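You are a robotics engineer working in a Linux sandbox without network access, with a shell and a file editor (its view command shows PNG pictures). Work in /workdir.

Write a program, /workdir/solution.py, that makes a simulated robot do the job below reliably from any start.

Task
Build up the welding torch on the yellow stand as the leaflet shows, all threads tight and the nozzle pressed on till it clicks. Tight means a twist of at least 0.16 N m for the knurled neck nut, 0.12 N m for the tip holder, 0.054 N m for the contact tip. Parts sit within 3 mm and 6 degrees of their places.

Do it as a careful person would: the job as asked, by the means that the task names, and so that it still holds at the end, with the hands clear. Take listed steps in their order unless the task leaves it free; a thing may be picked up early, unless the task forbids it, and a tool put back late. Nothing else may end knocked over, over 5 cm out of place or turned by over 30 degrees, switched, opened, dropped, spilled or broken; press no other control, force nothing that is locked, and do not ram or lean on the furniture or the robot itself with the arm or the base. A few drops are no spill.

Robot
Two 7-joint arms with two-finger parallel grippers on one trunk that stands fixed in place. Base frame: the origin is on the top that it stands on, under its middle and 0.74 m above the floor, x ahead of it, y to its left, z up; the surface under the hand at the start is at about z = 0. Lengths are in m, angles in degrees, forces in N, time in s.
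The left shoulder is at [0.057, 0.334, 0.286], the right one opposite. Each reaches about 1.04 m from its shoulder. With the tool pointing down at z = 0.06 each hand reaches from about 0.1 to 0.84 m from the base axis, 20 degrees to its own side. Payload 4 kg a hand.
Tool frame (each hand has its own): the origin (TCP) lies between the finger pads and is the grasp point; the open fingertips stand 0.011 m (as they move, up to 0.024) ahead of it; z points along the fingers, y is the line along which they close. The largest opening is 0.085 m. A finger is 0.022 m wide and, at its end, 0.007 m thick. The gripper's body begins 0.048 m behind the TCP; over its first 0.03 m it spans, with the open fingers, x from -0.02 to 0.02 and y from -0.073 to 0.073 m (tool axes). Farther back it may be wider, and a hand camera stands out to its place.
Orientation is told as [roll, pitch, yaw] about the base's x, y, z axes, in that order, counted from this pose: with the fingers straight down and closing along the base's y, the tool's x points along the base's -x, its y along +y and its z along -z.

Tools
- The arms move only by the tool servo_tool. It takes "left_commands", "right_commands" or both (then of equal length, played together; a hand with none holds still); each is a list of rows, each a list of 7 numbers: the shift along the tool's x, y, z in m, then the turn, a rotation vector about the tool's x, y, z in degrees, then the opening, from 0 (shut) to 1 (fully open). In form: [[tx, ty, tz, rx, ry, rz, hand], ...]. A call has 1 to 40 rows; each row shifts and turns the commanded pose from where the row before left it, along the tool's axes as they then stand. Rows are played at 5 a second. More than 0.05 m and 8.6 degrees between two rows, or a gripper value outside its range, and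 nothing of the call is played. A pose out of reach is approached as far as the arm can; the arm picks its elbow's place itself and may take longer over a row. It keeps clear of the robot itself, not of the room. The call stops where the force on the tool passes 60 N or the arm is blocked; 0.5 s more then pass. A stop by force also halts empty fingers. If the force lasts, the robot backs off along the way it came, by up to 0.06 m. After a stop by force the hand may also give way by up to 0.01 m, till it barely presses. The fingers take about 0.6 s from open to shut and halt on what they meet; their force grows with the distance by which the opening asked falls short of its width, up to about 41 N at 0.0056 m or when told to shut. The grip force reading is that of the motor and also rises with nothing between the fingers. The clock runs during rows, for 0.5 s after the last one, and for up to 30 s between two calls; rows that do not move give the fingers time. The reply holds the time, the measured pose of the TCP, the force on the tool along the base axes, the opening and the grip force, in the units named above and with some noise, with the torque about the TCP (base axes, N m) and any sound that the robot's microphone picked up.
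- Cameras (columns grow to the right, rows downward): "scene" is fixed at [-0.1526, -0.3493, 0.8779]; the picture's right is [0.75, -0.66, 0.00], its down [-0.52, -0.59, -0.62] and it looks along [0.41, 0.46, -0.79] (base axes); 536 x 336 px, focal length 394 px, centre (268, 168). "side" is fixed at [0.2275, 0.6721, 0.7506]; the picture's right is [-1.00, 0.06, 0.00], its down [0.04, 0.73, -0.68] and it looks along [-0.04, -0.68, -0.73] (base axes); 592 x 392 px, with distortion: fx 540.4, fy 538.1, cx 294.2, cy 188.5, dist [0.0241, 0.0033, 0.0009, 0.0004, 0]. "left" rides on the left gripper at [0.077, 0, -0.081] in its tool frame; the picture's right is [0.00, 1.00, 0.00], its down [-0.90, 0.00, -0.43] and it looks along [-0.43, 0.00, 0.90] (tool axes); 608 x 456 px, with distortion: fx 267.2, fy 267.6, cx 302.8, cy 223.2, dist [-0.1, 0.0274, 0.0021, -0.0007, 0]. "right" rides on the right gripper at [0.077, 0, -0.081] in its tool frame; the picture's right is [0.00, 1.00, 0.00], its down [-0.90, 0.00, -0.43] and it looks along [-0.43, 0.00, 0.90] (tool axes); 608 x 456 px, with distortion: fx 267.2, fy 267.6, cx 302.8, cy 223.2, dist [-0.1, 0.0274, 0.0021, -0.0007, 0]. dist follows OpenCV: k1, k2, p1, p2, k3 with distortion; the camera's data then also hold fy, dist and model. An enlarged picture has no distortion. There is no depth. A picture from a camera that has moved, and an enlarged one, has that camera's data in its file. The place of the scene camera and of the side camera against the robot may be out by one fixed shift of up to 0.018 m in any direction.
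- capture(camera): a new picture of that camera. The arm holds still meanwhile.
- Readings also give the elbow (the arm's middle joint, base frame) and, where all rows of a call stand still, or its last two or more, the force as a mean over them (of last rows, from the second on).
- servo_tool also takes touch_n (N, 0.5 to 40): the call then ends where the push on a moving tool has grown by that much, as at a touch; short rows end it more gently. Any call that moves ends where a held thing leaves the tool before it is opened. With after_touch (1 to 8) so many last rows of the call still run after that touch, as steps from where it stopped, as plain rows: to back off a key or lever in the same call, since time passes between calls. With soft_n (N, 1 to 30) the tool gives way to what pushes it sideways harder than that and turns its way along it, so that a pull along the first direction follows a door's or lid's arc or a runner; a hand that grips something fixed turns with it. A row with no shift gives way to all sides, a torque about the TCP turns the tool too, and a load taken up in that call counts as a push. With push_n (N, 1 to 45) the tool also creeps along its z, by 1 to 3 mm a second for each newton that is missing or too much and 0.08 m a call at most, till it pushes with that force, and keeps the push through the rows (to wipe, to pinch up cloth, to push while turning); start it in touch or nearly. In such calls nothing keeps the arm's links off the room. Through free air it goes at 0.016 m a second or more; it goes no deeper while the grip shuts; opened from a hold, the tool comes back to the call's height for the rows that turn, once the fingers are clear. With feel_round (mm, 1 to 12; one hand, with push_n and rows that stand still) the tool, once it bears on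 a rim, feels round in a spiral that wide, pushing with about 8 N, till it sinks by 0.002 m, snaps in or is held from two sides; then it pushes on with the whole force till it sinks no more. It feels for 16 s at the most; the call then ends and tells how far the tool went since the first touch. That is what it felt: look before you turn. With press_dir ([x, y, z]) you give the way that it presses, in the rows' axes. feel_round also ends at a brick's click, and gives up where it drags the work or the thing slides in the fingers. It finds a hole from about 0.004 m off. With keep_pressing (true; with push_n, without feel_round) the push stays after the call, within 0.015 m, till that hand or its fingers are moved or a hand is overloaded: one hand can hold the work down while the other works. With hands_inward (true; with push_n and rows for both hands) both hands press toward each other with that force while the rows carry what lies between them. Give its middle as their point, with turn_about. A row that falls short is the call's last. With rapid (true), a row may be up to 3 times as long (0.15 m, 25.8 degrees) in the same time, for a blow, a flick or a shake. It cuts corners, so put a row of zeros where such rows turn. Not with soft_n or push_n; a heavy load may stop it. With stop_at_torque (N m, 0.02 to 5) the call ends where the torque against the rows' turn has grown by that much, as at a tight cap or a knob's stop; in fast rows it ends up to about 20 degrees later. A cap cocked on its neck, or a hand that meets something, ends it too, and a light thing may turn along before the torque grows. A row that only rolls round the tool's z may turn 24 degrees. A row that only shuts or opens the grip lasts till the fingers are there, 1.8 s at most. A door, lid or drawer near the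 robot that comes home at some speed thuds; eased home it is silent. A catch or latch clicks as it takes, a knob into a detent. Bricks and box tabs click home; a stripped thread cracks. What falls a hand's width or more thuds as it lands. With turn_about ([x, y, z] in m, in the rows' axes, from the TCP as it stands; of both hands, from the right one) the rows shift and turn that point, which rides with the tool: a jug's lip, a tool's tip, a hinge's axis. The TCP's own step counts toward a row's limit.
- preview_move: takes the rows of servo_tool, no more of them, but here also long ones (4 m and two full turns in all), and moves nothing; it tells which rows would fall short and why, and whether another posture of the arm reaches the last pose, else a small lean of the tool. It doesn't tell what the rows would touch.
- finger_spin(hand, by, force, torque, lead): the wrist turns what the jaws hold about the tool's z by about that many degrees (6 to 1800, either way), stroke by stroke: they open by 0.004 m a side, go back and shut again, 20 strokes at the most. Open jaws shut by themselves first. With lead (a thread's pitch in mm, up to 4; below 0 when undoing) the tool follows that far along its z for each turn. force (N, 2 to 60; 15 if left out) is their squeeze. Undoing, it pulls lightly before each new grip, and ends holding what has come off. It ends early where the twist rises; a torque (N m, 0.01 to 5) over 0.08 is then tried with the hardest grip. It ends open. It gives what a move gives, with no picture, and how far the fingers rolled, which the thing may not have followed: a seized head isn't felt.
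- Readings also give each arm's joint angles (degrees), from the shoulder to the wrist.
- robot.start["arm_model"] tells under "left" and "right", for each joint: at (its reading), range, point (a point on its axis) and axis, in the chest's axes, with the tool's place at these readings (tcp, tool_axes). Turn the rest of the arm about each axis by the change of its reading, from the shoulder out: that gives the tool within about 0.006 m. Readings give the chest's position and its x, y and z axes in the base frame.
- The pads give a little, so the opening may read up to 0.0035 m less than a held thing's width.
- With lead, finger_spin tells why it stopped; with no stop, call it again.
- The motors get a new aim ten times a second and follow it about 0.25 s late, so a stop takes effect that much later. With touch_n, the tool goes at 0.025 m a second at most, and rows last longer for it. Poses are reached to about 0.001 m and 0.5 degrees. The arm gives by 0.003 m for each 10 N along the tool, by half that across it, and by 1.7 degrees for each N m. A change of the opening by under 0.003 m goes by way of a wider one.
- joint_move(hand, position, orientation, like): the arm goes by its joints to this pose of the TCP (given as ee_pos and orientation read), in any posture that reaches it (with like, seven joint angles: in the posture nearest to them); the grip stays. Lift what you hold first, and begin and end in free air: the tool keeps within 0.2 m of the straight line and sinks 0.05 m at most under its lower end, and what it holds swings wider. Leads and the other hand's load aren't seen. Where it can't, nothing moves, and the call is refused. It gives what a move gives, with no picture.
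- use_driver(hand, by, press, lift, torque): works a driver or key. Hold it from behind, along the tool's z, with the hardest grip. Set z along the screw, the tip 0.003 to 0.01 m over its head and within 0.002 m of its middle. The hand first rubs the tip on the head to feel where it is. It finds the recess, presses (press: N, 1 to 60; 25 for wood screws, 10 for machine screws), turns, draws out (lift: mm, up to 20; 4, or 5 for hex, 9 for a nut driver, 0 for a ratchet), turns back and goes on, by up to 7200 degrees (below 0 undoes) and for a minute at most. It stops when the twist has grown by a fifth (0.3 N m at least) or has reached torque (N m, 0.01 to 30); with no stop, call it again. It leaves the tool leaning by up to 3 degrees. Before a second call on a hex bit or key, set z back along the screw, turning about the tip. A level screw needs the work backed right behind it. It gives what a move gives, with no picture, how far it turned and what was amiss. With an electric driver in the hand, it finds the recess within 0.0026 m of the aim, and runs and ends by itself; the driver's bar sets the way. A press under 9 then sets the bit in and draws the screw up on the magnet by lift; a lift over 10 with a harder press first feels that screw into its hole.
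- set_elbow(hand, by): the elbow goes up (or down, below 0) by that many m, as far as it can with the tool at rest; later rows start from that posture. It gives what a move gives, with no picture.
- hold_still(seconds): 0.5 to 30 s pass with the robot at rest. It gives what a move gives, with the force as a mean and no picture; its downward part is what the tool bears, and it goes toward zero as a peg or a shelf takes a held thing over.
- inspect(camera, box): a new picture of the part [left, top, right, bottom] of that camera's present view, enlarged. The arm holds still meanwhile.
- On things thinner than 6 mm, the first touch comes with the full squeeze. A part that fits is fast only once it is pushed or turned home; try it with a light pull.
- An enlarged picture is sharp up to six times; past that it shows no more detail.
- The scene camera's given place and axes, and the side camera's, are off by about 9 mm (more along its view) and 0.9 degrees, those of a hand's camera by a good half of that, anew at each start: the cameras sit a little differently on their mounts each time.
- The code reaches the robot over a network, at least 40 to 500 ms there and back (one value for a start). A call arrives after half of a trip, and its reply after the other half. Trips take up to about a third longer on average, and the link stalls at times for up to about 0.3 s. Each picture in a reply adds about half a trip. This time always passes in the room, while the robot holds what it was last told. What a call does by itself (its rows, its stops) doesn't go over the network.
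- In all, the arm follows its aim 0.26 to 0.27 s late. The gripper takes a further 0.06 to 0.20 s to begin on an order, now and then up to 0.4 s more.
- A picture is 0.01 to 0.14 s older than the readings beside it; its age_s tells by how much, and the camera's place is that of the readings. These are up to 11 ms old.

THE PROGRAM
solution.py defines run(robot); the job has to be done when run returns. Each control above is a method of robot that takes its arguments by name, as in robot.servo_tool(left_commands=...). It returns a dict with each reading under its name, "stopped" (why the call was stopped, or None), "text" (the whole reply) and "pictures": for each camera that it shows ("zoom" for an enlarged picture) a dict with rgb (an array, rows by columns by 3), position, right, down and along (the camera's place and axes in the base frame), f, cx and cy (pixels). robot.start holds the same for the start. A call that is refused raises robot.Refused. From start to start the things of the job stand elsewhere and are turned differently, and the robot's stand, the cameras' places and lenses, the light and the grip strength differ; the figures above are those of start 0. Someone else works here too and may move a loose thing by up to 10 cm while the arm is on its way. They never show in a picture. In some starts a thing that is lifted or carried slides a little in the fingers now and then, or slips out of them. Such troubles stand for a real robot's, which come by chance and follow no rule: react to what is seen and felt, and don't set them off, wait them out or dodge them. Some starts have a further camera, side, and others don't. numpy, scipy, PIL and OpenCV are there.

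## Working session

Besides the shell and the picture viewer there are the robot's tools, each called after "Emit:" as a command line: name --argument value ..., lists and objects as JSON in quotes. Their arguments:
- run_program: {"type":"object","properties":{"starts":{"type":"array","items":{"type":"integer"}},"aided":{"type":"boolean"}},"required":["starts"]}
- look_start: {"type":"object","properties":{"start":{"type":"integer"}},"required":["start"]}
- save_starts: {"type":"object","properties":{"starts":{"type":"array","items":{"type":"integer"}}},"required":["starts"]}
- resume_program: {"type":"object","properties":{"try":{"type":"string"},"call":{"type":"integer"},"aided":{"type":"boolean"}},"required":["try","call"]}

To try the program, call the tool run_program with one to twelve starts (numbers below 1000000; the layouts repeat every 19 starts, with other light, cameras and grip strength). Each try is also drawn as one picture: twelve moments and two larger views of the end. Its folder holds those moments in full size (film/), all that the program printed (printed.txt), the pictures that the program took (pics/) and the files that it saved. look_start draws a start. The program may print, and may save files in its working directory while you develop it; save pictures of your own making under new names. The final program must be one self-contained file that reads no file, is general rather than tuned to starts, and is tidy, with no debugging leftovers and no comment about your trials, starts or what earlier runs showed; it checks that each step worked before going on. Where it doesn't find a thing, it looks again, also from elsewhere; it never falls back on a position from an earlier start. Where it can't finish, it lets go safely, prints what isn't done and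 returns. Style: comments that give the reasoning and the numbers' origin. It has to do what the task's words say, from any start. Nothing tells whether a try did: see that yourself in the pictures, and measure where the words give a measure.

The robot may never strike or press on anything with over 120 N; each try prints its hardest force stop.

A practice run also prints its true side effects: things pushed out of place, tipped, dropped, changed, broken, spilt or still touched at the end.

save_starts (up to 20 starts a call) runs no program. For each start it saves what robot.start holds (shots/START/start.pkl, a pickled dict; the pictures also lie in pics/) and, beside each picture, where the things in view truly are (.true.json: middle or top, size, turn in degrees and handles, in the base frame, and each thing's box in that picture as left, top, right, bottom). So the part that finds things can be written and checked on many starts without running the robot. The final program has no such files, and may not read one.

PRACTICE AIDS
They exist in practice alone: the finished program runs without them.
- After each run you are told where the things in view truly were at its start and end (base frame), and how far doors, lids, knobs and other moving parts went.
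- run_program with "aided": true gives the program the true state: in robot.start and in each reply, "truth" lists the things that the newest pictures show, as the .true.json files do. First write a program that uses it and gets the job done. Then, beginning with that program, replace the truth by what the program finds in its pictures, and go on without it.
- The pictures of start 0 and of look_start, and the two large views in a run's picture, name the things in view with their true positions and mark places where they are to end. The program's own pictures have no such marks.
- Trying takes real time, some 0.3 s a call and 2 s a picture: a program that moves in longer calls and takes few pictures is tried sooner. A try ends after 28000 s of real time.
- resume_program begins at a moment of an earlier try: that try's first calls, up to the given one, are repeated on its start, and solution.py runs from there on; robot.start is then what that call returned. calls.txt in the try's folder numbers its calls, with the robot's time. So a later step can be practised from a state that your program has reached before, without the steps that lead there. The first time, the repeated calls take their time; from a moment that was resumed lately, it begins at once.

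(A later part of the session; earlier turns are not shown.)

```bash
cd /workdir/dev; cat src/50_arm* src/60_bench*
```

```text
# ---------------------------------------------------------------- the arms

WIDEST = 0.085
# Lengths of a row. A stop takes effect 0.26 s late and the arm gives 1 mm for 2 N, so a touch
# comes out about 13 N harder than asked when wary, and 4 N harder when feeling.
BRISK, WARY, FEELING = 0.035, 0.005, 0.0015
ROW_TURN = 8.4
DRAWN_IN = [-10, 85, 0, 85]     # from shoulder to wrist: the hand is 0.5 m high, near its base


class HandCamera(Camera):
    """Its place follows from the tool's; that in its pictures differs from it by up to 2 mm."""

    def __init__(self, robot, arm):
        self.arm = arm
        super().__init__(robot, arm.name)

    def told(self):
        return self.arm.tool @ SIGHT


class Arm:
    """An arm's readings and moves; load is the solid that it holds, in the tool frame."""

    def __init__(self, robot, name):
        self.robot, self.name, self.shoulder = robot, name, SHOULDERS[name]
        self.side = 1 if name == "right" else -1
        # The lookout has its camera high over the bench; it waits there or farther aside.
        self.lookout = self.aside = np.r_[8 * self.side, DRAWN_IN, 0]
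        self.opening, self.load = WIDEST, None
        self.read(robot.start)
        self.camera = HandCamera(robot, self)

    def read(self, reply):
        def own(key):
            return np.array(reply[f"{self.name}_{key}"])

        turned = Rotation.from_euler("xyz", own("orientation"), degrees=True).as_matrix()
        self.tool = Pose(own("ee_pos"), turned @ FINGERS_DOWN)
        self.elbow, self.width, self.heard = own("elbow"), float(own("width")), reply.get("heard") or ""
        self.force, self.torque = own("wrist_force"), own("torque")
        return reply["stopped"]

    @property
    def solids(self):
        return limbs(self.shoulder, self.elbow, self.tool, self.width)

    def holds(self, band):
        return abs(self.width - band.width) < 3.5 * MM   # so much the pads may give

    def twist(self, point):
        """The torque on the tool about the vertical through that point."""
        return (self.torque + np.cross(self.tool.p - point, self.force))[2]

    def is_at(self, pose, distance=0.005, degrees=3):
        way = self.tool.inv() @ pose
        return norm(way.p) < distance and norm(rotvec(way.R)) < np.radians(degrees)

    def follow(self, poses, step=BRISK, opening=None, **stops):
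        """Sets the fingers if asked, then goes through the poses; tells if a stop ended that.

        The rows count from the measured pose, so each move mends the error of the one before.
        """
        ways = [] if opening is None else [Pose()]
        self.opening = self.opening if opening is None else opening
        for a, b in itertools.pairwise([self.tool, *poses]):
            count = int(max(norm(b.p - a.p) / step, np.degrees(norm(rotvec(a.R.T @ b.R))) / ROW_TURN))
            stations = [a.toward(b, share) for share in np.linspace(0, 1, count + 2)]
            ways += [c.inv() @ d for c, d in itertools.pairwise(stations)]
        ways.append(Pose())   # lets the arm settle
        rows = [np.r_[way.p, np.degrees(rotvec(way.R)), self.opening / WIDEST] for way in ways]
        for some in np.array_split(rows, math.ceil(len(rows) / 40)):
            stopped = self.read(self.robot.servo_tool(**{f"{self.name}_commands": some.tolist()}, **stops))
            if self.load and self.width < 3 * MM:
                self.load = None
                raise Trouble("it slipped out of the fingers")
            if self.load and "thud" in self.heard:
                raise Trouble("something else was heard to fall")
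            if stopped and not stops:
                raise Trouble(f"the {self.name} arm was stopped: {stopped}")
            if stopped:
                return True
        return False

    def go(self, poses, step=BRISK, opening=None, **stops):
        """Like follow, but the tool has to get there."""
        if self.follow(poses, step, opening, **stops):
            raise Trouble(f"the {self.name} hand touched something on its way")
        # Half a degree of error at the start of a long way puts its end some millimetres off.
        if not self.is_at(poses[-1]) and self.is_at(poses[-1], 0.03, 15):
            self.follow(poses[-1:], WARY, touch_n=4)
        if not self.is_at(poses[-1]):
            raise Trouble(f"the {self.name} hand fell short of its aim")

    def set_fingers(self, opening):
        self.follow([], opening=opening)

    def push(self, force):
        """Pushes straight down and gives way to the sides, so that a chamfer can guide the load."""
        self.follow([self.tool] * 9, push_n=force, soft_n=1, press_dir=(-UP @ self.tool.R).tolist())

    def rise(self, height):
        """Straight up, slowly while the fingers are among things."""
        self.follow([self.tool.moved(UP * height * share ** 2) for share in np.linspace(0.15, 1, 7)])

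    def mind_elbow(self):
        """Raises the elbow again where it has drifted aside, since all plans have it up."""
        posture = inverse(self.shoulder, self.tool)
        if posture is not None and norm(self.elbow - forward(self.shoulder, posture)[0]) > 0.15:
            self.read(self.robot.set_elbow(hand=self.name, by=0.3))

    def is_in(self, posture):
        return self.is_at(forward(self.shoulder, posture)[1])

    def assume(self, posture):
        """Goes to a posture in free air by the joints, which ends any winding of the arm."""
        tool = forward(self.shoulder, posture)[1]
        joints = np.insert(posture * [self.side, 1, 1, -self.side, 1, -self.side], 2, 0)
        orientation = Rotation.from_matrix(tool.R @ FINGERS_DOWN).as_euler("xyz", degrees=True)
        for _ in range(3):
            try:
                self.read(self.robot.joint_move(hand=self.name, position=tool.p.tolist(),
                                                orientation=orientation.tolist(), like=joints.tolist()))
            except self.robot.Refused:
                self.read(self.robot.set_elbow(hand=self.name, by=0.3))
            if self.is_at(tool):
                return
        raise Trouble(f"the {self.name} arm cannot be drawn in")


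# ---------------------------------------------------------------- finding things

BORNE_OUT = 0.55    # the merit above which a fit is believed
EXPECTED = 0.42     # the same where the part is expected; an empty place scores under 0.25
NEAR = 0.015        # how far from its known place a thing may show before it counts as moved


def slide(part):
    """How far a part can slide in the fingers and still be held."""
    return max(0.014, 0.75 * part.shape.radius)


def best_fit(views, thing, guesses, *play, key=lambda found: found.merit):
    """The best of the fits that these guesses lead to."""
    found = max((fit(views, thing, pose, *play) for pose in guesses), key=key)
    view = max(views, key=lambda view: slope(found.pose.inv()(view.pose.p)))
    if thing.plug and slope(found.pose.inv()(view.pose.p)) > 28:   # from nearer its axis the collar hides it
        # The plug is fitted by itself, or a small error of place would pass for a large turn.
        plugs = [fit([view], thing.plug, found.pose @ spin, (2, 2, 2, 0, 0, 20), found.pose.R)
                 for spin in thing.plug.rests]
        found.pose = Pose(found.pose.p, max(plugs, key=lambda plug: plug.form).pose.R)
    return found


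def locate(views, part, expected, guesses, *play):
    """The best fit from these guesses, with a slight leaning toward the expected pose.

    In the hand's shade colours are not to be trusted, so the form alone counts.
    """
    return best_fit(views, part, guesses, *play, key=lambda found: found.form - 3 * norm(found.pose.p - expected.p))


def heights(part, pose, low, high):
    """The pose at heights from low to high above its own, close enough for a fit to bridge."""
    step = 2 * part.grain
    return [pose.moved(UP * step * k) for k in range(round(low / step), round(high / step) + 1)]


def parallax(point, eye, other):
    """The sine of the angle between two lines of sight to the point."""
    return norm(np.cross(unit(eye - point), unit(other - point)))


class Bench:
    """What is known of the bench and the things on it, and the looking that keeps it true."""

    def __init__(self, robot, arms):
        self.arms = arms
        self.fixed = [Camera(robot, name) for name in ("scene", "side") if name in robot.start["pictures"]]
        self.cameras = [arm.camera for arm in arms] + self.fixed
        self.stand, self.leaflet, self.block = make_stand(), make_leaflet(), make_block()
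        self.parts = make_parts()
        self.outline = np.zeros((0, 2), np.float32)   # of the bench top, as far as it was seen

    def solids(self, but=None):
        """Everything but the arms."""
        things = [self.stand, self.leaflet, self.block, *self.parts]
        return TRUNK + [thing.solid for thing in things if thing.pose and thing is not but]

    def wall(self):
        """The wall rises from the edge of the bench that the stand's side pipe points to."""
        edge = ((self.outline - self.stand.pose.p[:2]) @ self.stand.pose.R[:2, 1]).max()
        return Solid(WALL_SHAPE, self.stand.pose @ Pose((0, edge, 0)))

    def inland(self, point):
        """How far inside the bench's edges the point lies."""
        return cv2.pointPolygonTest(self.outline, point[:2].tolist(), True)

    def ground(self, points):
        """The points let down on the bench, or on the plate or the block under them."""
        points = points * (1, 1, 0)
        for thing in (self.stand, self.block):
            if thing.pose:
                points[thing.solid.distance(points + UP * MM) < 0, 2] = thing.shape.bodies[0][:, 2].max()
        return points

    def on_torch(self, height):
        return self.stand.pose.moved(UP * height)

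    def torch(self):
        """The stand and the parts that are on it."""
        return [self.stand] + [part for part in self.parts if part.pose
                               and norm((part.pose.p - self.stand.pose.p)[:2]) < 0.012]

    def screens(self, camera, thing):
        """What may hide the thing from the camera."""
        arms = [solid for arm in self.arms for solid in arm.solids]
        eye = camera.told().p
        return self.solids(but=thing) + [solid for solid in arms if solid.distance(eye) > 0.01]

    def overlook(self, camera):
        """A whole picture; the large green areas in it add to the known bench top."""
        view = camera.capture()
        green = view.coloured(GREEN) & ~view.outline(self.screens(camera, None))
        green = cv2.morphologyEx(np.uint8(green), cv2.MORPH_OPEN, np.ones((7, 7)))
        for contour in cv2.findContours(green, cv2.RETR_EXTERNAL, cv2.CHAIN_APPROX_SIMPLE)[0]:
            if cv2.contourArea(contour) > 0.03 * green.size:
                corners = np.vstack([self.outline, view.on_level(contour, 0)[:, :2]])
                self.outline = cv2.convexHull(np.float32(corners))[:, 0]
        return view

    def look(self, camera, thing, point, doubt):
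        """An enlarged picture of the thing, whose middle is within doubt of the point; or None."""
        box = camera.window(point, thing.shape.radius + doubt)
        if box is None:
            return None
        view = camera.zoom(box)
        view.screens = [solid for solid in self.screens(camera, thing) if view.outline([solid]).any()]
        return view

    def recognise(self, view, thing, point, doubt):
        """The thing's pose, if the view shows it resting within doubt of the point."""
        if view is None:
            return None
        offsets, groups = point * (1, 1, 0) + lattice(doubt, thing.grain), [thing.rests]
        if isinstance(thing, Part):
            offsets, groups = self.ground(offsets), groups + thing.falls
        guesses = [pose for poses in groups for pose in sweep([view], thing, poses, offsets)[:3]]
        slots = self.slots(point, doubt) if thing.plug else []
        found = best_fit([view], thing, guesses, ON_THE_GROUND if view.camera.calibrated else SEEMINGLY)
        # A neck that stands at a slot stands in it, which one view can hardly tell by itself.
        for slot in slots:
            sunk = fit([view], thing, sweep([view], thing, [slot], lattice(NEAR, thing.grain))[0])
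            if sunk.merit > max(BORNE_OUT, found.merit - 0.15):
                return Pose(sunk.pose.p, slot.R)
        if isinstance(thing, Part) and self.stand.solid.gap(Solid(thing.shape, found.pose), 0) < -4 * MM:
            return None   # it cannot be inside the stand
        return found.pose if found.merit > BORNE_OUT else None

    def slots(self, point, doubt):
        """Where the neck can be in the block: either end may have the slot, 14 mm deep."""
        poses = [self.block.pose @ Pose((x, 0, 0.01)) for x in (-0.03, 0.03) if self.block.pose]
        return [pose for pose in poses if norm((pose.p - point)[:2]) < doubt + NEAR]

    def spot(self, camera, thing, point, doubt):
        """Looks for the thing near the point, and notes its pose if it is there."""
        pose = self.recognise(self.look(camera, thing, point, doubt), thing, point, doubt)
        thing.pose = pose or thing.pose
        return pose is not None

    def find(self, thing, views):
        """Looks for the thing where these whole pictures show its colour, or anything strange."""
        thing.pose, leads = None, []
        for view in views:
            view.screens = self.screens(view.camera, thing)
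            known = cv2.dilate(np.uint8(view.outline(view.screens)), np.ones((5, 5))) > 0
            for mask, cost in ((view.coloured(thing.colour), 0), (~view.coloured(GREEN), 3)):
                leads += [(cost + misfit, view.camera, point, thing.shape.radius + 0.008)
                          for misfit, point in view.patches(mask & ~known, thing.shape)
                          if cost + misfit < 5.5 and self.inland(point) > -0.02]
            if thing.plug and self.block.pose and view.shows(self.block.pose([UP * 0.03])).all():
                leads.append((0, view.camera, self.block.pose(UP * 0.065), 0.02))
        # Near cameras come first, and none looks twice at the same place.
        leads.sort(key=lambda lead: lead[0] + 3 * norm(lead[1].told().p - lead[2]))
        tried = []
        for _, camera, point, doubt in leads:
            if len(tried) < 10 and not any(camera is c and norm(point - p) < doubt / 2 for c, p in tried):
                tried.append((camera, point))
                if self.spot(camera, thing, point, doubt):
                    return True
        return False

    def refind(self, thing, views):
        """Like find, but what is not found is still kept clear of where it was."""
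        before, found = thing.pose, self.find(thing, views)
        thing.pose = thing.pose or before
        return found

    def watchers(self, thing, pose):
        """The cameras that would see the thing at that pose, and how well."""
        merits = {camera: camera.outlook(Solid(thing.shape, pose), self.screens(camera, thing))
                  for camera in self.cameras}
        return {camera: merit for camera, merit in merits.items() if merit > 0}

    def second_sight(self, arm, tool):
        """How much another camera would add to the hand's own view of its load, with the tool there."""
        screens = [Solid(shape, tool) for shape in hand_shapes(arm.width)] + self.solids()
        load = Solid(arm.load.shape, tool @ arm.load.pose)
        return max((camera.outlook(load, screens) * parallax(load.pose.p, tool(SIGHT.p), camera.told().p)
                    for camera in self.cameras if camera is not arm.camera), default=0)

    def close_ups(self, part, pose, doubt):
        """Enlarged pictures of a part off the ground: the best, and the one that adds most to it."""
        merits, views = self.watchers(part, pose), []
        while merits and len(views) < 2:
            best = max(merits, key=merits.get)
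            views.append(self.look(best, part, pose(part.shape.middle), doubt))
            merits = {camera: merit * parallax(pose.p, best.told().p, camera.told().p)
                      for camera, merit in merits.items() if camera is not best}
        return views

    def measure_held(self, arm, part, knocked=False):
        """Notes how the part sits between the pads now."""
        pose = arm.tool @ arm.load.pose
        if not (views := self.close_ups(part, pose, slide(part))):
            return
        # Its weight can only draw it straight down, which even one camera tells.
        pads = Pose(pose(part.shape.middle)).turned("z", heading(arm.tool.R[:, 1]) - 90)
        guesses = heights(part, pose, -slide(part), 0.006)
        found = locate(views, part, pose, guesses, (0.3, 0.3, 5, 0.1, 0, 0), pads.R)
        if parallax(pads.p, views[0].pose.p, views[-1].pose.p) > 0.4:
            # A knock may also shift or pivot it; without one, that has to show clearly.
            poses = [pads.turned("y", pivot) @ pads.inv() @ pose for pivot in range(-30, 31, 3)]
            guesses = sweep(views, part, poses, lattice(slide(part), part.grain, pads.R[:, 0], UP))[:6]
            free = locate(views, part, pose, guesses + [found.pose], (3, 0.3, 3, 0.1, 8, 0), pads.R)
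            if free.form > found.form + (0.02 if knocked else 0.09):
                found = free
        if found.form > EXPECTED:
            arm.load = Solid(part.shape, arm.tool.inv() @ found.pose)

    def measure_on_torch(self, part, pose):
        """Looks for the part at that pose on the torch, or caught somewhat higher, or cocked."""
        if not (views := self.close_ups(part, pose, 0.03)):
            return None
        found = locate(views, part, pose, heights(part, pose, -0.008, 0.03), (1, 1, 5, 1, 1, 5))
        if found.form < BORNE_OUT:
            cocked = [pose.turned("z", way).turned("y", tilt).turned("z", -way)
                      for tilt in (6, 12) for way in range(0, 360, 30)]
            guesses = sweep(views, part, cocked, np.outer(np.arange(-0.004, 0.03, part.grain), UP))
            found = locate(views, part, pose, guesses[:4] + [found.pose], (1, 1, 5, 1, 1, 5))
        return found.pose if found.form > EXPECTED else None
```

```bash
cd /workdir/dev; cat src/70_plan*
```

```text
# ---------------------------------------------------------------- planning

# The gaps that fingers, links, wrist, camera, forearm, upper arm and load need, and those that
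# leave no doubt. They grow with how loosely the place of each is known.
NEEDED = np.array([1.2, 4, 5, 5, 15, 15, 0]) * MM
WANTED = np.array([4.5, 20, 20, 20, 50, 50, 5]) * MM
ON_THE_WAY = 0.02   # added for brisk moves, which cut corners
GAPE = 0.01         # how much wider than a part the fingers open


def cheapest(trials):
    """The least cost and its trial's result. A trial is a generator that yields its costs.

    Only the trial that is cheapest so far, or nearly, is carried on, so most are hardly begun.
    """
    heap = [(0, number, trial) for number, trial in enumerate(trials)]
    while heap:
        cost, number, trial = heapq.heappop(heap)
        try:
            cost += next(trial)
            while heap and cost < heap[0][0] * 1.2:
                cost += next(trial)
        except StopIteration as end:
            return cost, end.value
        if cost < np.inf:
            heapq.heappush(heap, (cost, number, trial))
    return np.inf, None


@cache
def grips(part, band):
    """The ways to hold the part across its y axis, as costs and tool poses in its frame."""
    tip, palm, found = fingertips(band.width), Shape([PALM], spacing=6), []
    pad = np.array([(x, 0, z) for x in (-0.011, 0.011) for z in (tip - 0.038, tip)])
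    axis = np.outer(np.arange(band.low, band.high, 0.25 * MM), UP)
    # The pad may reach past the band's lower end where the part has nothing thicker.
    overhangs = (-15, -7) if band == part.band and 2 * part.shape.high[0] < band.width + MM else ()
    for lean, above, beyond in itertools.product(range(-130, 131, 10), (*overhangs, 0, 2, 5, 9, 13, 22, 32, 48),
                                                 (3.5, 7, 11, 14, 17)):
        # The pad ends so many mm above the band's lower end, and so many beyond the part's axis.
        R = FINGERS_DOWN @ turn("y", lean)
        ahead, corners = 1 if lean <= 0 else -1, pad @ R.T
        grip = Pose([ahead * (beyond * MM - (ahead * corners[:, 0]).max()), 0,
                     band.low + above * MM - corners[:, 2].min()], R)
        # The pad has to bear on a good length of the part even if the hand is 2 mm off.
        lines = grip.inv()(axis + np.array([[[-2 * MM, 0, 0]], [[2 * MM, 0, 0]]]))
        borne = np.all((lines > pad[0]) & (lines < pad[-1]) | [False, True, False], axis=2)
        length = borne.sum(axis=1).min() * 0.25 * MM
        gap = min(Solid(shape, grip).gap(Solid(part.shape), 0.02) for shape in (palm, CAMERA_SHAPE))
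        if length >= 3 * MM and gap > 0.008:
            off_centre = abs(lines[borne][:, 0].mean()) / 0.011
            found.append((0.3 + (lean / 30) ** 2 + np.log(min(band.high - band.low, 0.04) / length)
                          + 0.5 * off_centre + max(0.01 * above, -0.2 * above), grip))
    return found


class Room:
    """The room that one arm has while the other waits aside; one thing may be left out."""

    def __init__(self, arm, bench, but=None):
        other = next(each for each in bench.arms if each is not arm)
        waiting = limbs(other.shoulder, *forward(other.shoulder, other.aside), other.opening)
        self.arm, self.obstacles = arm, bench.solids(but) + waiting + [bench.wall()]
        self.lows, self.highs = np.array([(solid.low, solid.high) for solid in self.obstacles]).swapaxes(0, 1)
        self.own_base = np.array([solid is ARM_BASES[arm.name] for solid in self.obstacles])
        # Till some part is found, the hand keeps above the tallest: the neck in its block.
        self.floor = 0 if any(part.pose for part in bench.parts) else 0.125
        self.now = inverse(arm.shoulder, arm.tool)

    def posture(self, tool):
        posture = inverse(self.arm.shoulder, tool)
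        if posture is not None and np.all((posture > LOWEST) & (posture < HIGHEST)):
            return posture
        return None

    def strain(self, posture, opening, load=None, spare=0):
        """0 for an easy posture, about 1 for each limit that it comes near, infinite past one."""
        if posture is None:
            return np.inf
        slack = np.minimum(posture - LOWEST, HIGHEST - posture)
        cost = np.sum(np.clip(1 - slack / 12, 0, 1) ** 2)
        elbow, tool = forward(self.arm.shoulder, posture)
        solids = limbs(self.arm.shoulder, elbow, tool, opening)
        if load:
            solids.append(Solid(load.shape, tool @ load.pose))
        for solid, needed, wanted in zip(solids, NEEDED + spare, WANTED + spare):
            gap = min(wanted, solid.pose(solid.shape.corners)[:, 2].min() - self.floor)
            near = np.all((self.lows < solid.high + gap) & (self.highs > solid.low - gap), axis=1)
            if solid.shape is UPPER_ARM_SHAPE:
                near &= ~self.own_base
            for index in np.flatnonzero(near):
                gap = solid.gap(self.obstacles[index], gap) if gap >= needed else gap
            if gap < needed:
                return np.inf
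            cost += ((wanted - gap) / (wanted - needed)) ** 2
        return cost

    def visit(self, tool, opening, lift):
        """A trial of coming straight down to that pose from lift above it."""
        posture = self.posture(tool)
        yield np.inf if posture is None else 0.05 + norm(posture - self.now) / 600
        yield self.strain(posture, opening)
        heights = np.arange(lift, 0, -0.012)
        for height in heights:
            yield self.strain(self.posture(tool.moved(UP * height)), opening) / len(heights)
        return tool

    def stations(self, a, b, pace=1):
        """Postures from a to b, a row apart."""
        start, end = (forward(self.arm.shoulder, posture)[1] for posture in (a, b))
        count = int(max(norm(end.p - start.p) / (0.8 * BRISK), norm(b - a) / 7) / pace)
        return np.linspace(a, b, count + 2)[1:]

    def is_free(self, a, b, spare):
        return all(self.strain(posture, self.arm.opening, self.arm.load, spare) < np.inf
                   for posture in self.stations(a, b))

    def headroom(self, tool):
        """How far the arm reaches straight up from that pose."""
        heights = np.arange(0, 0.3, 0.02)
        return next((h for h in heights if self.posture(tool.moved(UP * (h + 0.02))) is None), 0.3)

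    def ladder(self, tool):
        """Ever freer postures over that pose: straight up as far as it goes, then drawn in."""
        rungs = [inverse(self.arm.shoulder, tool)]
        for height in np.arange(0.04, 0.33, 0.04):
            posture = self.posture(tool.moved(UP * height))
            if posture is None or not self.is_free(rungs[-1], posture, 0):
                break
            rungs.append(posture)
        drawn_in = np.r_[rungs[-1][0], DRAWN_IN, rungs[-1][5]]
        for posture in np.linspace(rungs[-1], drawn_in, 5)[1:]:
            if not self.is_free(rungs[-1], posture, ON_THE_WAY / 4):
                break
            rungs.append(posture)
        return rungs

    def route(self, tool):
        """The poses on the way to that one: up one ladder, across by the joints, down another."""
        up, down = self.ladder(self.arm.tool), self.ladder(tool)
        for spare, pace in ((ON_THE_WAY, 1), (ON_THE_WAY / 3, 0.5), (0, 0.3)):
            starts, ends = ([k for k, rung in enumerate(rungs) if self.is_free(rung, rung, spare)]
                            for rungs in (up, down))
            for i, j in sorted(itertools.product(starts, ends), key=sum):
                if self.is_free(up[i], down[j], spare):
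                    # Each corner is named twice, for a pause that keeps it from being cut.
                    corners = up[:i + 1] + [up[i], down[j]] + down[j::-1]
                    return [forward(self.arm.shoulder, posture)[1] for a, b in itertools.pairwise(corners)
                            for posture in self.stations(a, b, pace)]
        raise Trouble(f"there is no free way for the {self.arm.name} arm")

    def viewpoint(self, point, distance, bearing, slant):
        """A pose whose camera looks at the point, from about that bearing and slant; or None."""
        def trial(turned, slanted):
            yield 0.1 + (abs(turned) + abs(slanted)) / 60
            R = turn("z", bearing + turned) @ FINGERS_DOWN @ turn("y", slope(SIGHT.axis) - slant - slanted)
            tool = Pose(point - R @ SIGHT(UP * distance), R)
            yield self.strain(self.posture(tool), self.arm.opening, spare=ON_THE_WAY)
            return tool

        return cheapest(itertools.starmap(trial, itertools.product(range(-30, 31, 15), range(-30, 31, 10))))[1]


def clearance(part):
    """How far over its place on the ground a part, or the hand that comes for it, is clear."""
    return part.shape.high[2] + 0.025


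# Ways to take a part, for ever tighter spots: the step between the rolls that are tried, the gape,
# and the angles at which the fingers may come askew (closing, they set a loose part straight).
MANNERS = [(15, GAPE, (0,)), (5, GAPE / 2, (0,)), (7.5, GAPE / 2, (-12, 12, -24, 24, -36, 36))]


def plan_pick(rooms, part, places, shunned):
    """Arm, tool pose, opening and place, to take the part to the first possible place; or None."""
    level, waist = heading(part.pose.R[2].round(3)), Pose(part.waist)   # so rolled, the fingers close level

    @cache
    def putting(room, place, grip, roll):
        return cheapest(room.visit(pose.turned("z", roll) @ grip, part.band.width + GAPE, place.lift)
                        for pose in place.poses)[0]

    @cache
    def frame(roll, skew):
        return part.pose.turned("z", roll) @ waist.turned("x", skew) @ waist.inv()

    def reaching(room, tool, opening):
        # A grip within 30 degrees of one that went wrong costs extra.
        yield 0.01 + 3 * sum(np.sum(tool.R * R) > 2.73 for arm, R in shunned if arm is room.arm)
        yield from room.visit(tool, opening, clearance(part))
        return room.arm, tool, opening

    @cache
    def taking(room, grip, rolls, gape, skew):
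        opening = part.band.width + gape + 0.016 * math.radians(abs(skew))
        return cheapest(reaching(room, frame(roll, skew) @ grip, opening)
                        for roll in rolls if frame(roll, skew).R[2] @ grip.axis < 0.01)

    def trial(room, place, cost, grip, rolls, gape, skew):
        yield cost + abs(skew) / 3
        cost, choice = taking(room, grip, rolls, gape, skew)
        yield cost
        yield putting(room, place, grip, rolls[0] if part.plug else 0)
        return (*choice, place)

    for (step, gape, skews), place in itertools.product(MANNERS[:2] if part.plug else MANNERS, places):
        # The roll at which it is taken matters for the putting only if the part is keyed.
        rolls = tuple(level + np.arange(0, 360, step))
        options = itertools.product(rooms, grips(part, part.band), zip(rolls) if part.plug else [rolls], skews)
        if choice := cheapest(trial(room, place, *grip, some, gape, skew) for room, grip, some, skew in options)[1]:
            return choice
    return None


def plan_roll(rooms, part, stroke):
    """Arm and tool poses for shut fingers to roll a lying part toward more room; or None."""
    waist = part.pose(part.waist)
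    top = waist + UP * (part.band.width / 2 + 2 * MM)

    def trial(room, side, flip, lean):
        way = unit(np.cross(part.pose.axis, UP)) * side * stroke
        moved = Solid(part.shape, part.pose.moved(way / 2))
        gain = sum(solid.gap(moved, 0.05) - solid.gap(part.solid, 0.05) for solid in room.obstacles)
        yield 0.1 + (lean / 30) ** 2 + (10 if gain < 0 else 0) + way @ unit(waist - room.arm.shoulder)
        R = turn("z", heading(way) + flip) @ turn("x", lean) @ FINGERS_DOWN
        # The lowest edge of the fingertips is level, and runs along the way.
        edge = min((R @ (0, y, fingertips(0)) for y in (0, -0.007, 0.007)), key=lambda p: round(p[2], 4))
        tools = [Pose(top - edge, R), Pose(top - edge + way, R)]
        for tool in tools:
            yield from room.visit(tool, 0, clearance(part))
        return room.arm, *tools

    return cheapest(itertools.starmap(trial, itertools.product(rooms, (1, -1), (0, 180), range(-50, 51, 10))))[1]


def plan_shift(rooms, block, way):
    """Arm and tool pose to hold the block across, and to move it by that way; or None."""
    width, moved = 2 * block.shape.high[1], Solid(block.shape, block.pose.moved(way))

    def trial(room, along, flip, lean):
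        yield 0.1 + (lean / 30) ** 2 + abs(along) / 0.04
        yield 0 if all(solid.gap(moved, 0.01) > 0.005 for solid in room.obstacles) else np.inf
        tips = block.pose @ Pose((along, 0, 0.01), turn("z", flip) @ FINGERS_DOWN @ turn("y", lean))
        tool = tips @ Pose(-UP * fingertips(width))
        for each in (tool, tool.moved(way)):
            yield from room.visit(each, width + GAPE, clearance(block))
        return room.arm, tool

    options = itertools.product(rooms, np.linspace(-0.04, 0.04, 5), (0, 180), range(-40, 41, 10))
    return cheapest(itertools.starmap(trial, options))[1]


def plan_strokes(rooms, part, lift):
    """The arm, the tool pose at which a stroke begins, and the arc that it can turn clockwise."""
    band = part.flats or part.band
    opening = band.width + GAPE
    stride = 4 if part.flats else 1   # strokes go in steps of 15 degrees, or from flat to flat

    def trial(room, cost, grip):
        yield cost + 1
        tools = [part.pose.turned("z", 30 - 15 * step) @ grip for step in range(24)]
        postures = [room.posture(tool) for tool in tools] * 2
        strains = [room.strain(posture, opening) for posture in postures[:24]] * 2

        def stroke(first, steps):
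            span = slice(first, first + steps + 1)
            yield 20 / steps - 0.9 + max(strains[span])
            # Where a joint has to turn much faster than the tool, the elbow swings aside.
            yield np.inf if np.abs(np.diff(postures[span], axis=0)).max() > 24 else 0
            yield from (0 if each < np.inf else each for each in room.visit(tools[first], opening, lift))
            return room.arm, tools[first], 15 * steps

        cost, choice = cheapest(itertools.starmap(stroke, itertools.product(
            range(0, 24, stride), range(8 if part.flats else 3, 21, stride))))
        yield cost
        return choice

    return cheapest(trial(room, *grip) for room in rooms for grip in grips(part, band))[1]
```

```bash
cd /workdir/dev; sed -n 1,330p src/80_job*
```

```text
# ---------------------------------------------------------------- the job

ATTEMPTS = 10       # for each part
ALOFT = 0.38        # a move by the joints may sink 0.05 m, and the leaflet is 0.265 m high
TORQUE_NOISE = 0.02  # the scatter of a single reading, which the robot does not average


def pecks(part, count):
    """Offsets (shift, turn) at which to try a part that catches, the likeliest first.

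    The chamfers forgive about 1.2 mm and the neck's socket 3 degrees, which the aim may just miss.
    """
    shifts = np.vstack([[0, 0, 0], ring(1.5, 0, 6), ring(2.8, 0, 10)]) * MM
    offsets = itertools.product(shifts, range(-16, 17, 4) if part.plug else [0])
    ranked = sorted(offsets, key=lambda each: math.hypot(norm(each[0]) / MM, each[1] / 4))
    return ranked[:3 * count if part.plug else count]


def feel_down(arm, part, goal, offsets):
    """Lowers the part by touch; where it catches, it is lifted and tried at the next offset."""
    def foot():
        return arm.tool(arm.load.pose.p)[2]

    def is_down():
        return foot() < part.rest + part.slack

    def hover(pose, height):
        tool = pose.moved(UP * (height + 2.5 * MM - pose.p[2])) @ arm.load.pose.inv()
        arm.follow([arm.tool.moved(UP * (tool.p[2] - arm.tool.p[2])), tool], FEELING)

    def touch():
        arm.follow([arm.tool.moved(UP * (part.rest - 7 * MM - foot()))], FEELING, touch_n=2.5)
        return foot()

    if arm.follow([goal.moved(UP * (part.rim + 8 * MM - part.rest)) @ arm.load.pose.inv()], WARY, touch_n=3):
        return False
    caught, untried = part.rim + 3 * MM, list(offsets)
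    if part.slack < 2 * MM:
        # No picture tells so small a drop, so the rim is felt first, 3 mm beside the hole.
        hover(goal.moved(arm.tool.R[:, 1] * 3 * MM), caught)
        error, caught = touch() - part.rim, part.rim
        if abs(error) > 3 * MM:
            return False
        arm.load = Solid(part.shape, arm.load.pose @ Pose(-UP * error))
    while untried and not is_down():
        shift, spin = untried.pop(0)
        hover(goal.moved(shift).turned("z", spin), caught)
        touch()
        if not is_down():
            arm.push(7)
        if foot() < min(caught, part.rim) - 4 * MM:   # past one narrow place, which has centred it
            goal, untried = arm.tool @ arm.load.pose, list(offsets)
        caught = foot()
    return is_down() and foot() > part.rest - 4 * MM   # any lower, it is beside the torch


def is_tight(twists, torque):
    """Whether the last three or more readings exceed the torque by more than noise explains."""
    excess = np.minimum((np.array(twists[::-1]) - torque) / TORQUE_NOISE, 3)   # no one spike decides
    return any(excess[:count].sum() > 3 * count ** 0.5 for count in range(3, len(twists) + 1))


@dataclass(eq=False)
class Place:
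    """Where a part can be put."""

    poses: list     # those that it may have there
    lift: float     # from how far above it comes straight down
    slack: float    # how far short of it the part may be let go


class Job:
    def __init__(self, robot):
        self.robot = robot
        self.arms = [Arm(robot, "left"), Arm(robot, "right")]
        self.bench = Bench(robot, self.arms)
        self.undone = list(self.bench.parts)
        # The arms and tool axes with which the present part was last tried, and went wrong.
        self.tried, self.shunned = [], []
        self.handled, self.block_shifted = self.undone[0], False

    def build(self):
        for last in (False, False, True):
            try:
                self.survey()
                break
            except Trouble as trouble:
                if last:
                    raise
                print(f"Looking round once more: {trouble}.")
        for part in self.bench.parts:
            self.mount(part)
            self.undone.remove(part)
            print(f"The {part.name} is on.")

    # ------------------------------------------------------------ getting about

    def rooms(self, but=None):
        return [Room(arm, self.bench, but) for arm in self.arms]

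    def draw_in(self, arm, posture):
        if arm.tool.p[2] < ALOFT - 0.01:
            route = Room(arm, self.bench).route(forward(arm.shoulder, posture)[1])
            arm.follow(itertools.takewhile(lambda tool: tool.p[2] < ALOFT + BRISK, route))
        if not arm.is_in(posture):
            arm.assume(posture)
        if arm.opening < WIDEST and not arm.load:   # open fingers hide the least from the camera
            arm.set_fingers(WIDEST)

    def park(self, but=None):
        for arm in self.arms:
            if arm is not but:
                self.draw_in(arm, arm.aside)

    def overlook(self):
        """Whole pictures from all cameras, with the arms at their lookouts."""
        for arm in sorted(self.arms, key=lambda arm: arm.is_in(arm.aside)):
            self.draw_in(arm, arm.lookout)
        return [self.bench.overlook(camera) for camera in self.bench.cameras]

    def travel(self, arm, tool):
        if arm.is_at(tool, 0.02, 20):
            arm.go([tool], WARY)
            return
        self.park(but=arm)
        arm.mind_elbow()
        arm.go(Room(arm, self.bench).route(tool))

    # ------------------------------------------------------------ looking

    def survey(self):
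        bench = self.bench
        for camera in bench.cameras:
            camera.mount, camera.calibrated = Pose(), False
        for arm in self.arms:
            inward = unit((arm.shoulder - arm.tool.p) * (1, 1, 0))
            arm.follow([arm.tool.moved((UP + inward) * max(0.0, ALOFT - arm.tool.p[2]))])
        for azimuth in (8, 25):
            for arm in self.arms:
                arm.lookout[0] = azimuth * arm.side
            views = self.overlook()
            if bench.find(bench.leaflet, views) and bench.find(bench.stand, views):
                break
        else:
            raise Trouble("the stand and the leaflet are not both to be seen")
        for thing in (bench.stand, bench.leaflet):
            thing.pose = thing.pose.upright(0)
        # Only its side pipe tells the stand's back, which is toward the leaflet, from its front.
        if bench.stand.pose.inv()(bench.leaflet.middle)[1] < 0:
            bench.stand.pose = bench.stand.pose.turned("z", 180)
        for arm in self.arms:
            outward = np.r_[-60 * arm.side, DRAWN_IN, 0]
            if Room(arm, bench).is_free(arm.lookout, outward, ON_THE_WAY):
                arm.aside = outward
        self.calibrate()
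        views = self.overlook()
        bench.refind(bench.leaflet, views)
        # Large things come first, so that no piece of one is taken for a small one.
        loose = sorted([bench.block, *bench.parts], key=lambda thing: -np.ptp(thing.shape.box, 0).prod())
        for thing in loose:
            bench.find(thing, views)
        for thing in loose:
            if not thing.pose:
                self.search(thing, bench.stand.pose.p)

    def calibrate(self):
        """Fits the stand's place and the cameras' mounts to pictures from all round it."""
        bench, stand = self.bench, self.bench.stand

        def sightings(camera):
            if view := bench.look(camera, stand, stand.middle, 0.015):
                guess = sweep([view], stand, [stand.pose], lattice(0.06, stand.grain))[0]
                found = fit([view], stand, fit([view], stand, guess, SEEMINGLY).pose, SEEMINGLY)
                if found.merit > BORNE_OUT:
                    return found.seen
            return []

        seen = sightings(self.arms[0].camera) + sightings(self.arms[1].camera)
        for arm in self.arms:
            room = Room(arm, bench)
            tools = [room.viewpoint(stand.middle, distance, bearing, slant) for distance, bearing, slant
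                     in ((0.24, 0, 20), (0.28, 90, 45), (0.24, 180, 20), (0.28, 270, 45))]
            for tool in sorted(filter(None, tools), key=lambda tool: room.posture(tool)[5]):
                self.travel(arm, tool)
                seen += sightings(arm.camera)
            self.park()
        if len(seen) < 4:
            raise Trouble("the stand does not show well from close by")
        stand.pose, miss = reconcile(seen, stand.pose, ON_THE_GROUND)
        if miss > MM:
            raise Trouble("the pictures of the stand do not agree")
        for camera in bench.fixed:
            if seen := sightings(camera):
                reconcile(seen, stand.pose, np.zeros(6))
        bench.cameras = [camera for camera in bench.cameras if camera.calibrated]

    def search(self, thing, lost_at):
        """Looks for the thing from ever more places, beginning near where it was lost."""
        bench = self.bench
        for views in self.prospects(lost_at):
            if thing is not bench.block and len(views) > 1:
                bench.refind(bench.block, views)
            if bench.find(thing, views):
                return True
            # On the stand or the block, a part is masked out with them.
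            for cover, view in itertools.product((bench.stand, bench.block), views[:2]):
                if (isinstance(thing, Part) and cover.pose and view.camera in bench.watchers(cover, cover.pose)
                        and bench.spot(view.camera, thing, cover.pose(UP * 0.02), 0.08)):
                    return True
        return False

    def prospects(self, near):
        """Whole pictures: from the lookouts, then from all over the bench."""
        bench = self.bench
        yield self.overlook()
        points = [point for point in near * (1, 1, 0) + lattice(0.9, 0.3) if bench.inland(point) > 0]
        for point in sorted(points, key=lambda point: norm(point - near)):
            for arm in self.arms:
                tool = Room(arm, bench).viewpoint(point, 0.45, heading(arm.shoulder - point), 10)
                if tool:
                    self.travel(arm, tool)
                    yield [bench.overlook(arm.camera)]

    def look_round(self, arm, part):
        """Measures the part's neighbours, then the part; tells if that was seen in its place."""
        bench = self.bench
        for thing in (bench.block, *self.undone):
            if (thing.pose and thing is not part and thing.solid.distance(part.middle) < 0.1
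                    and arm.camera in bench.watchers(thing, thing.pose)
                    and not bench.spot(arm.camera, thing, thing.middle, NEAR)):
                bench.refind(thing, [bench.overlook(arm.camera)])
        return bench.spot(arm.camera, part, part.middle, NEAR)

    def look_again(self, part):
        """Finds the part anew, first from above its place; tells if it was still about there."""
        middle = part.middle
        for arm in sorted(self.arms, key=lambda arm: arm.is_in(arm.aside)):
            if tool := Room(arm, self.bench).viewpoint(middle, 0.28, heading(arm.shoulder - middle), 10):
                self.travel(arm, tool)
                if self.look_round(arm, part) or self.bench.refind(part, [self.bench.overlook(arm.camera)]):
                    break
        else:
            if not self.search(part, middle):
                raise Trouble("it is nowhere to be seen")
        return norm(part.middle - middle) < NEAR

    # ------------------------------------------------------------ taking and putting

    def mount(self, part):
        """Brings the part to the torch and makes it fast; after a mishap it begins again."""
        self.shunned, lost_at, mishap, in_vain = [], self.bench.stand.pose.p, False, 0
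        for _ in range(ATTEMPTS):
            try:
                if mishap:
                    self.take_stock(part)
                    mishap = False
                if not (part.pose or self.search(part, lost_at)):
                    break
                # What twice would not go fast is not sitting right, and is set on anew.
                if not self.is_on(part) or in_vain == 2:
                    in_vain = 0
                    self.move(part, self.torch_place(part))
                if self.is_on(part):
                    in_vain += 1
                    if part.pitch or part.snaps:
                        self.fasten(part)
                    return
            except (Trouble, self.robot.Refused) as trouble:
                print(f"The {part.name}: {trouble}.")
                self.tried, self.shunned, mishap = [], self.shunned + self.tried, True
                lost_at = min((arm.tool.p for arm in self.arms), key=lambda p: p[2])
        else:
            raise Trouble(f"the {part.name} will not go on")
        raise Trouble(f"the {part.name} is nowhere to be seen")

    def take_stock(self, part):
        """Sees what a mishap has left on the torch, and puts back a loose part that came off."""
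        self.let_go()
        self.find_on_torch(part)
        for under, over in itertools.pairwise(self.bench.parts):
            if over is part and not under.pitch and part not in self.bench.torch():
                self.find_on_torch(under)
                if not self.is_on(under):
                    self.mount(under)

    def torch_place(self, part):
        top = max(thing.solid.high[2] for thing in self.bench.torch() if thing is not part)
        poses = [self.bench.on_torch(part.rest).turned("z", yaw)
                 for yaw in range(0, 360, 180 if part.plug else 15)]
        return Place(poses, top - part.rest + 0.014 + slide(part), part.slack)

    def bench_place(self, part, tilt):
        """Free spots in easy reach, where the part can stand or lie while the grip is changed."""
        solids = self.bench.solids(but=part)

        def freedom(point):
            room = min(self.bench.inland(point), *(solid.distance(point + UP * 0.005) for solid in solids))
            return min(room, 0.12) - 0.1 * norm(point - (0.45, 0, 0))

        spots = sorted(lattice(0.35, 0.07) + (0.45, 0, 0), key=freedom)[-3:]
        rests = [rest.turned("z", roll) for rest in tipped(part.shape, tilt)[::3] for roll in (0, 180)]
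        return Place([rest.moved(spot) for spot in spots for rest in rests], clearance(part), 0.01)

    def is_on(self, part):
        return (part in self.bench.torch() and slope(part.pose.axis) < 8
                and part.seat - 0.004 < part.pose.p[2] < part.rest + 0.004)

    def find_on_torch(self, part):
        """A part that left the fingers over the torch may well have stayed on it, or on its rim."""
        bench = self.bench
        was_there = part in bench.torch()
        if was_there or not part.pose:
            pose = part.pose if was_there else bench.on_torch(part.rest)
            part.pose = bench.measure_on_torch(part, pose)
            if not part.pose:
                self.park()
                part.pose = bench.measure_on_torch(part, pose) or bench.measure_on_torch(part, bench.on_torch(part.rim))

    def move(self, part, *torch):
        """Takes the part to the torch or else to a free spot, from where another grip may do."""
        places = [*torch, self.bench_place(part, 0), self.bench_place(part, part.tilts[0])]
        arm, tool, opening, place = self.approach(part, places)
        self.take(arm, part, tool, opening)
        if place in torch:
            self.set_on(arm, part, place)
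        else:
            self.set_down(arm, part, [place])

    def approach(self, part, places):
```

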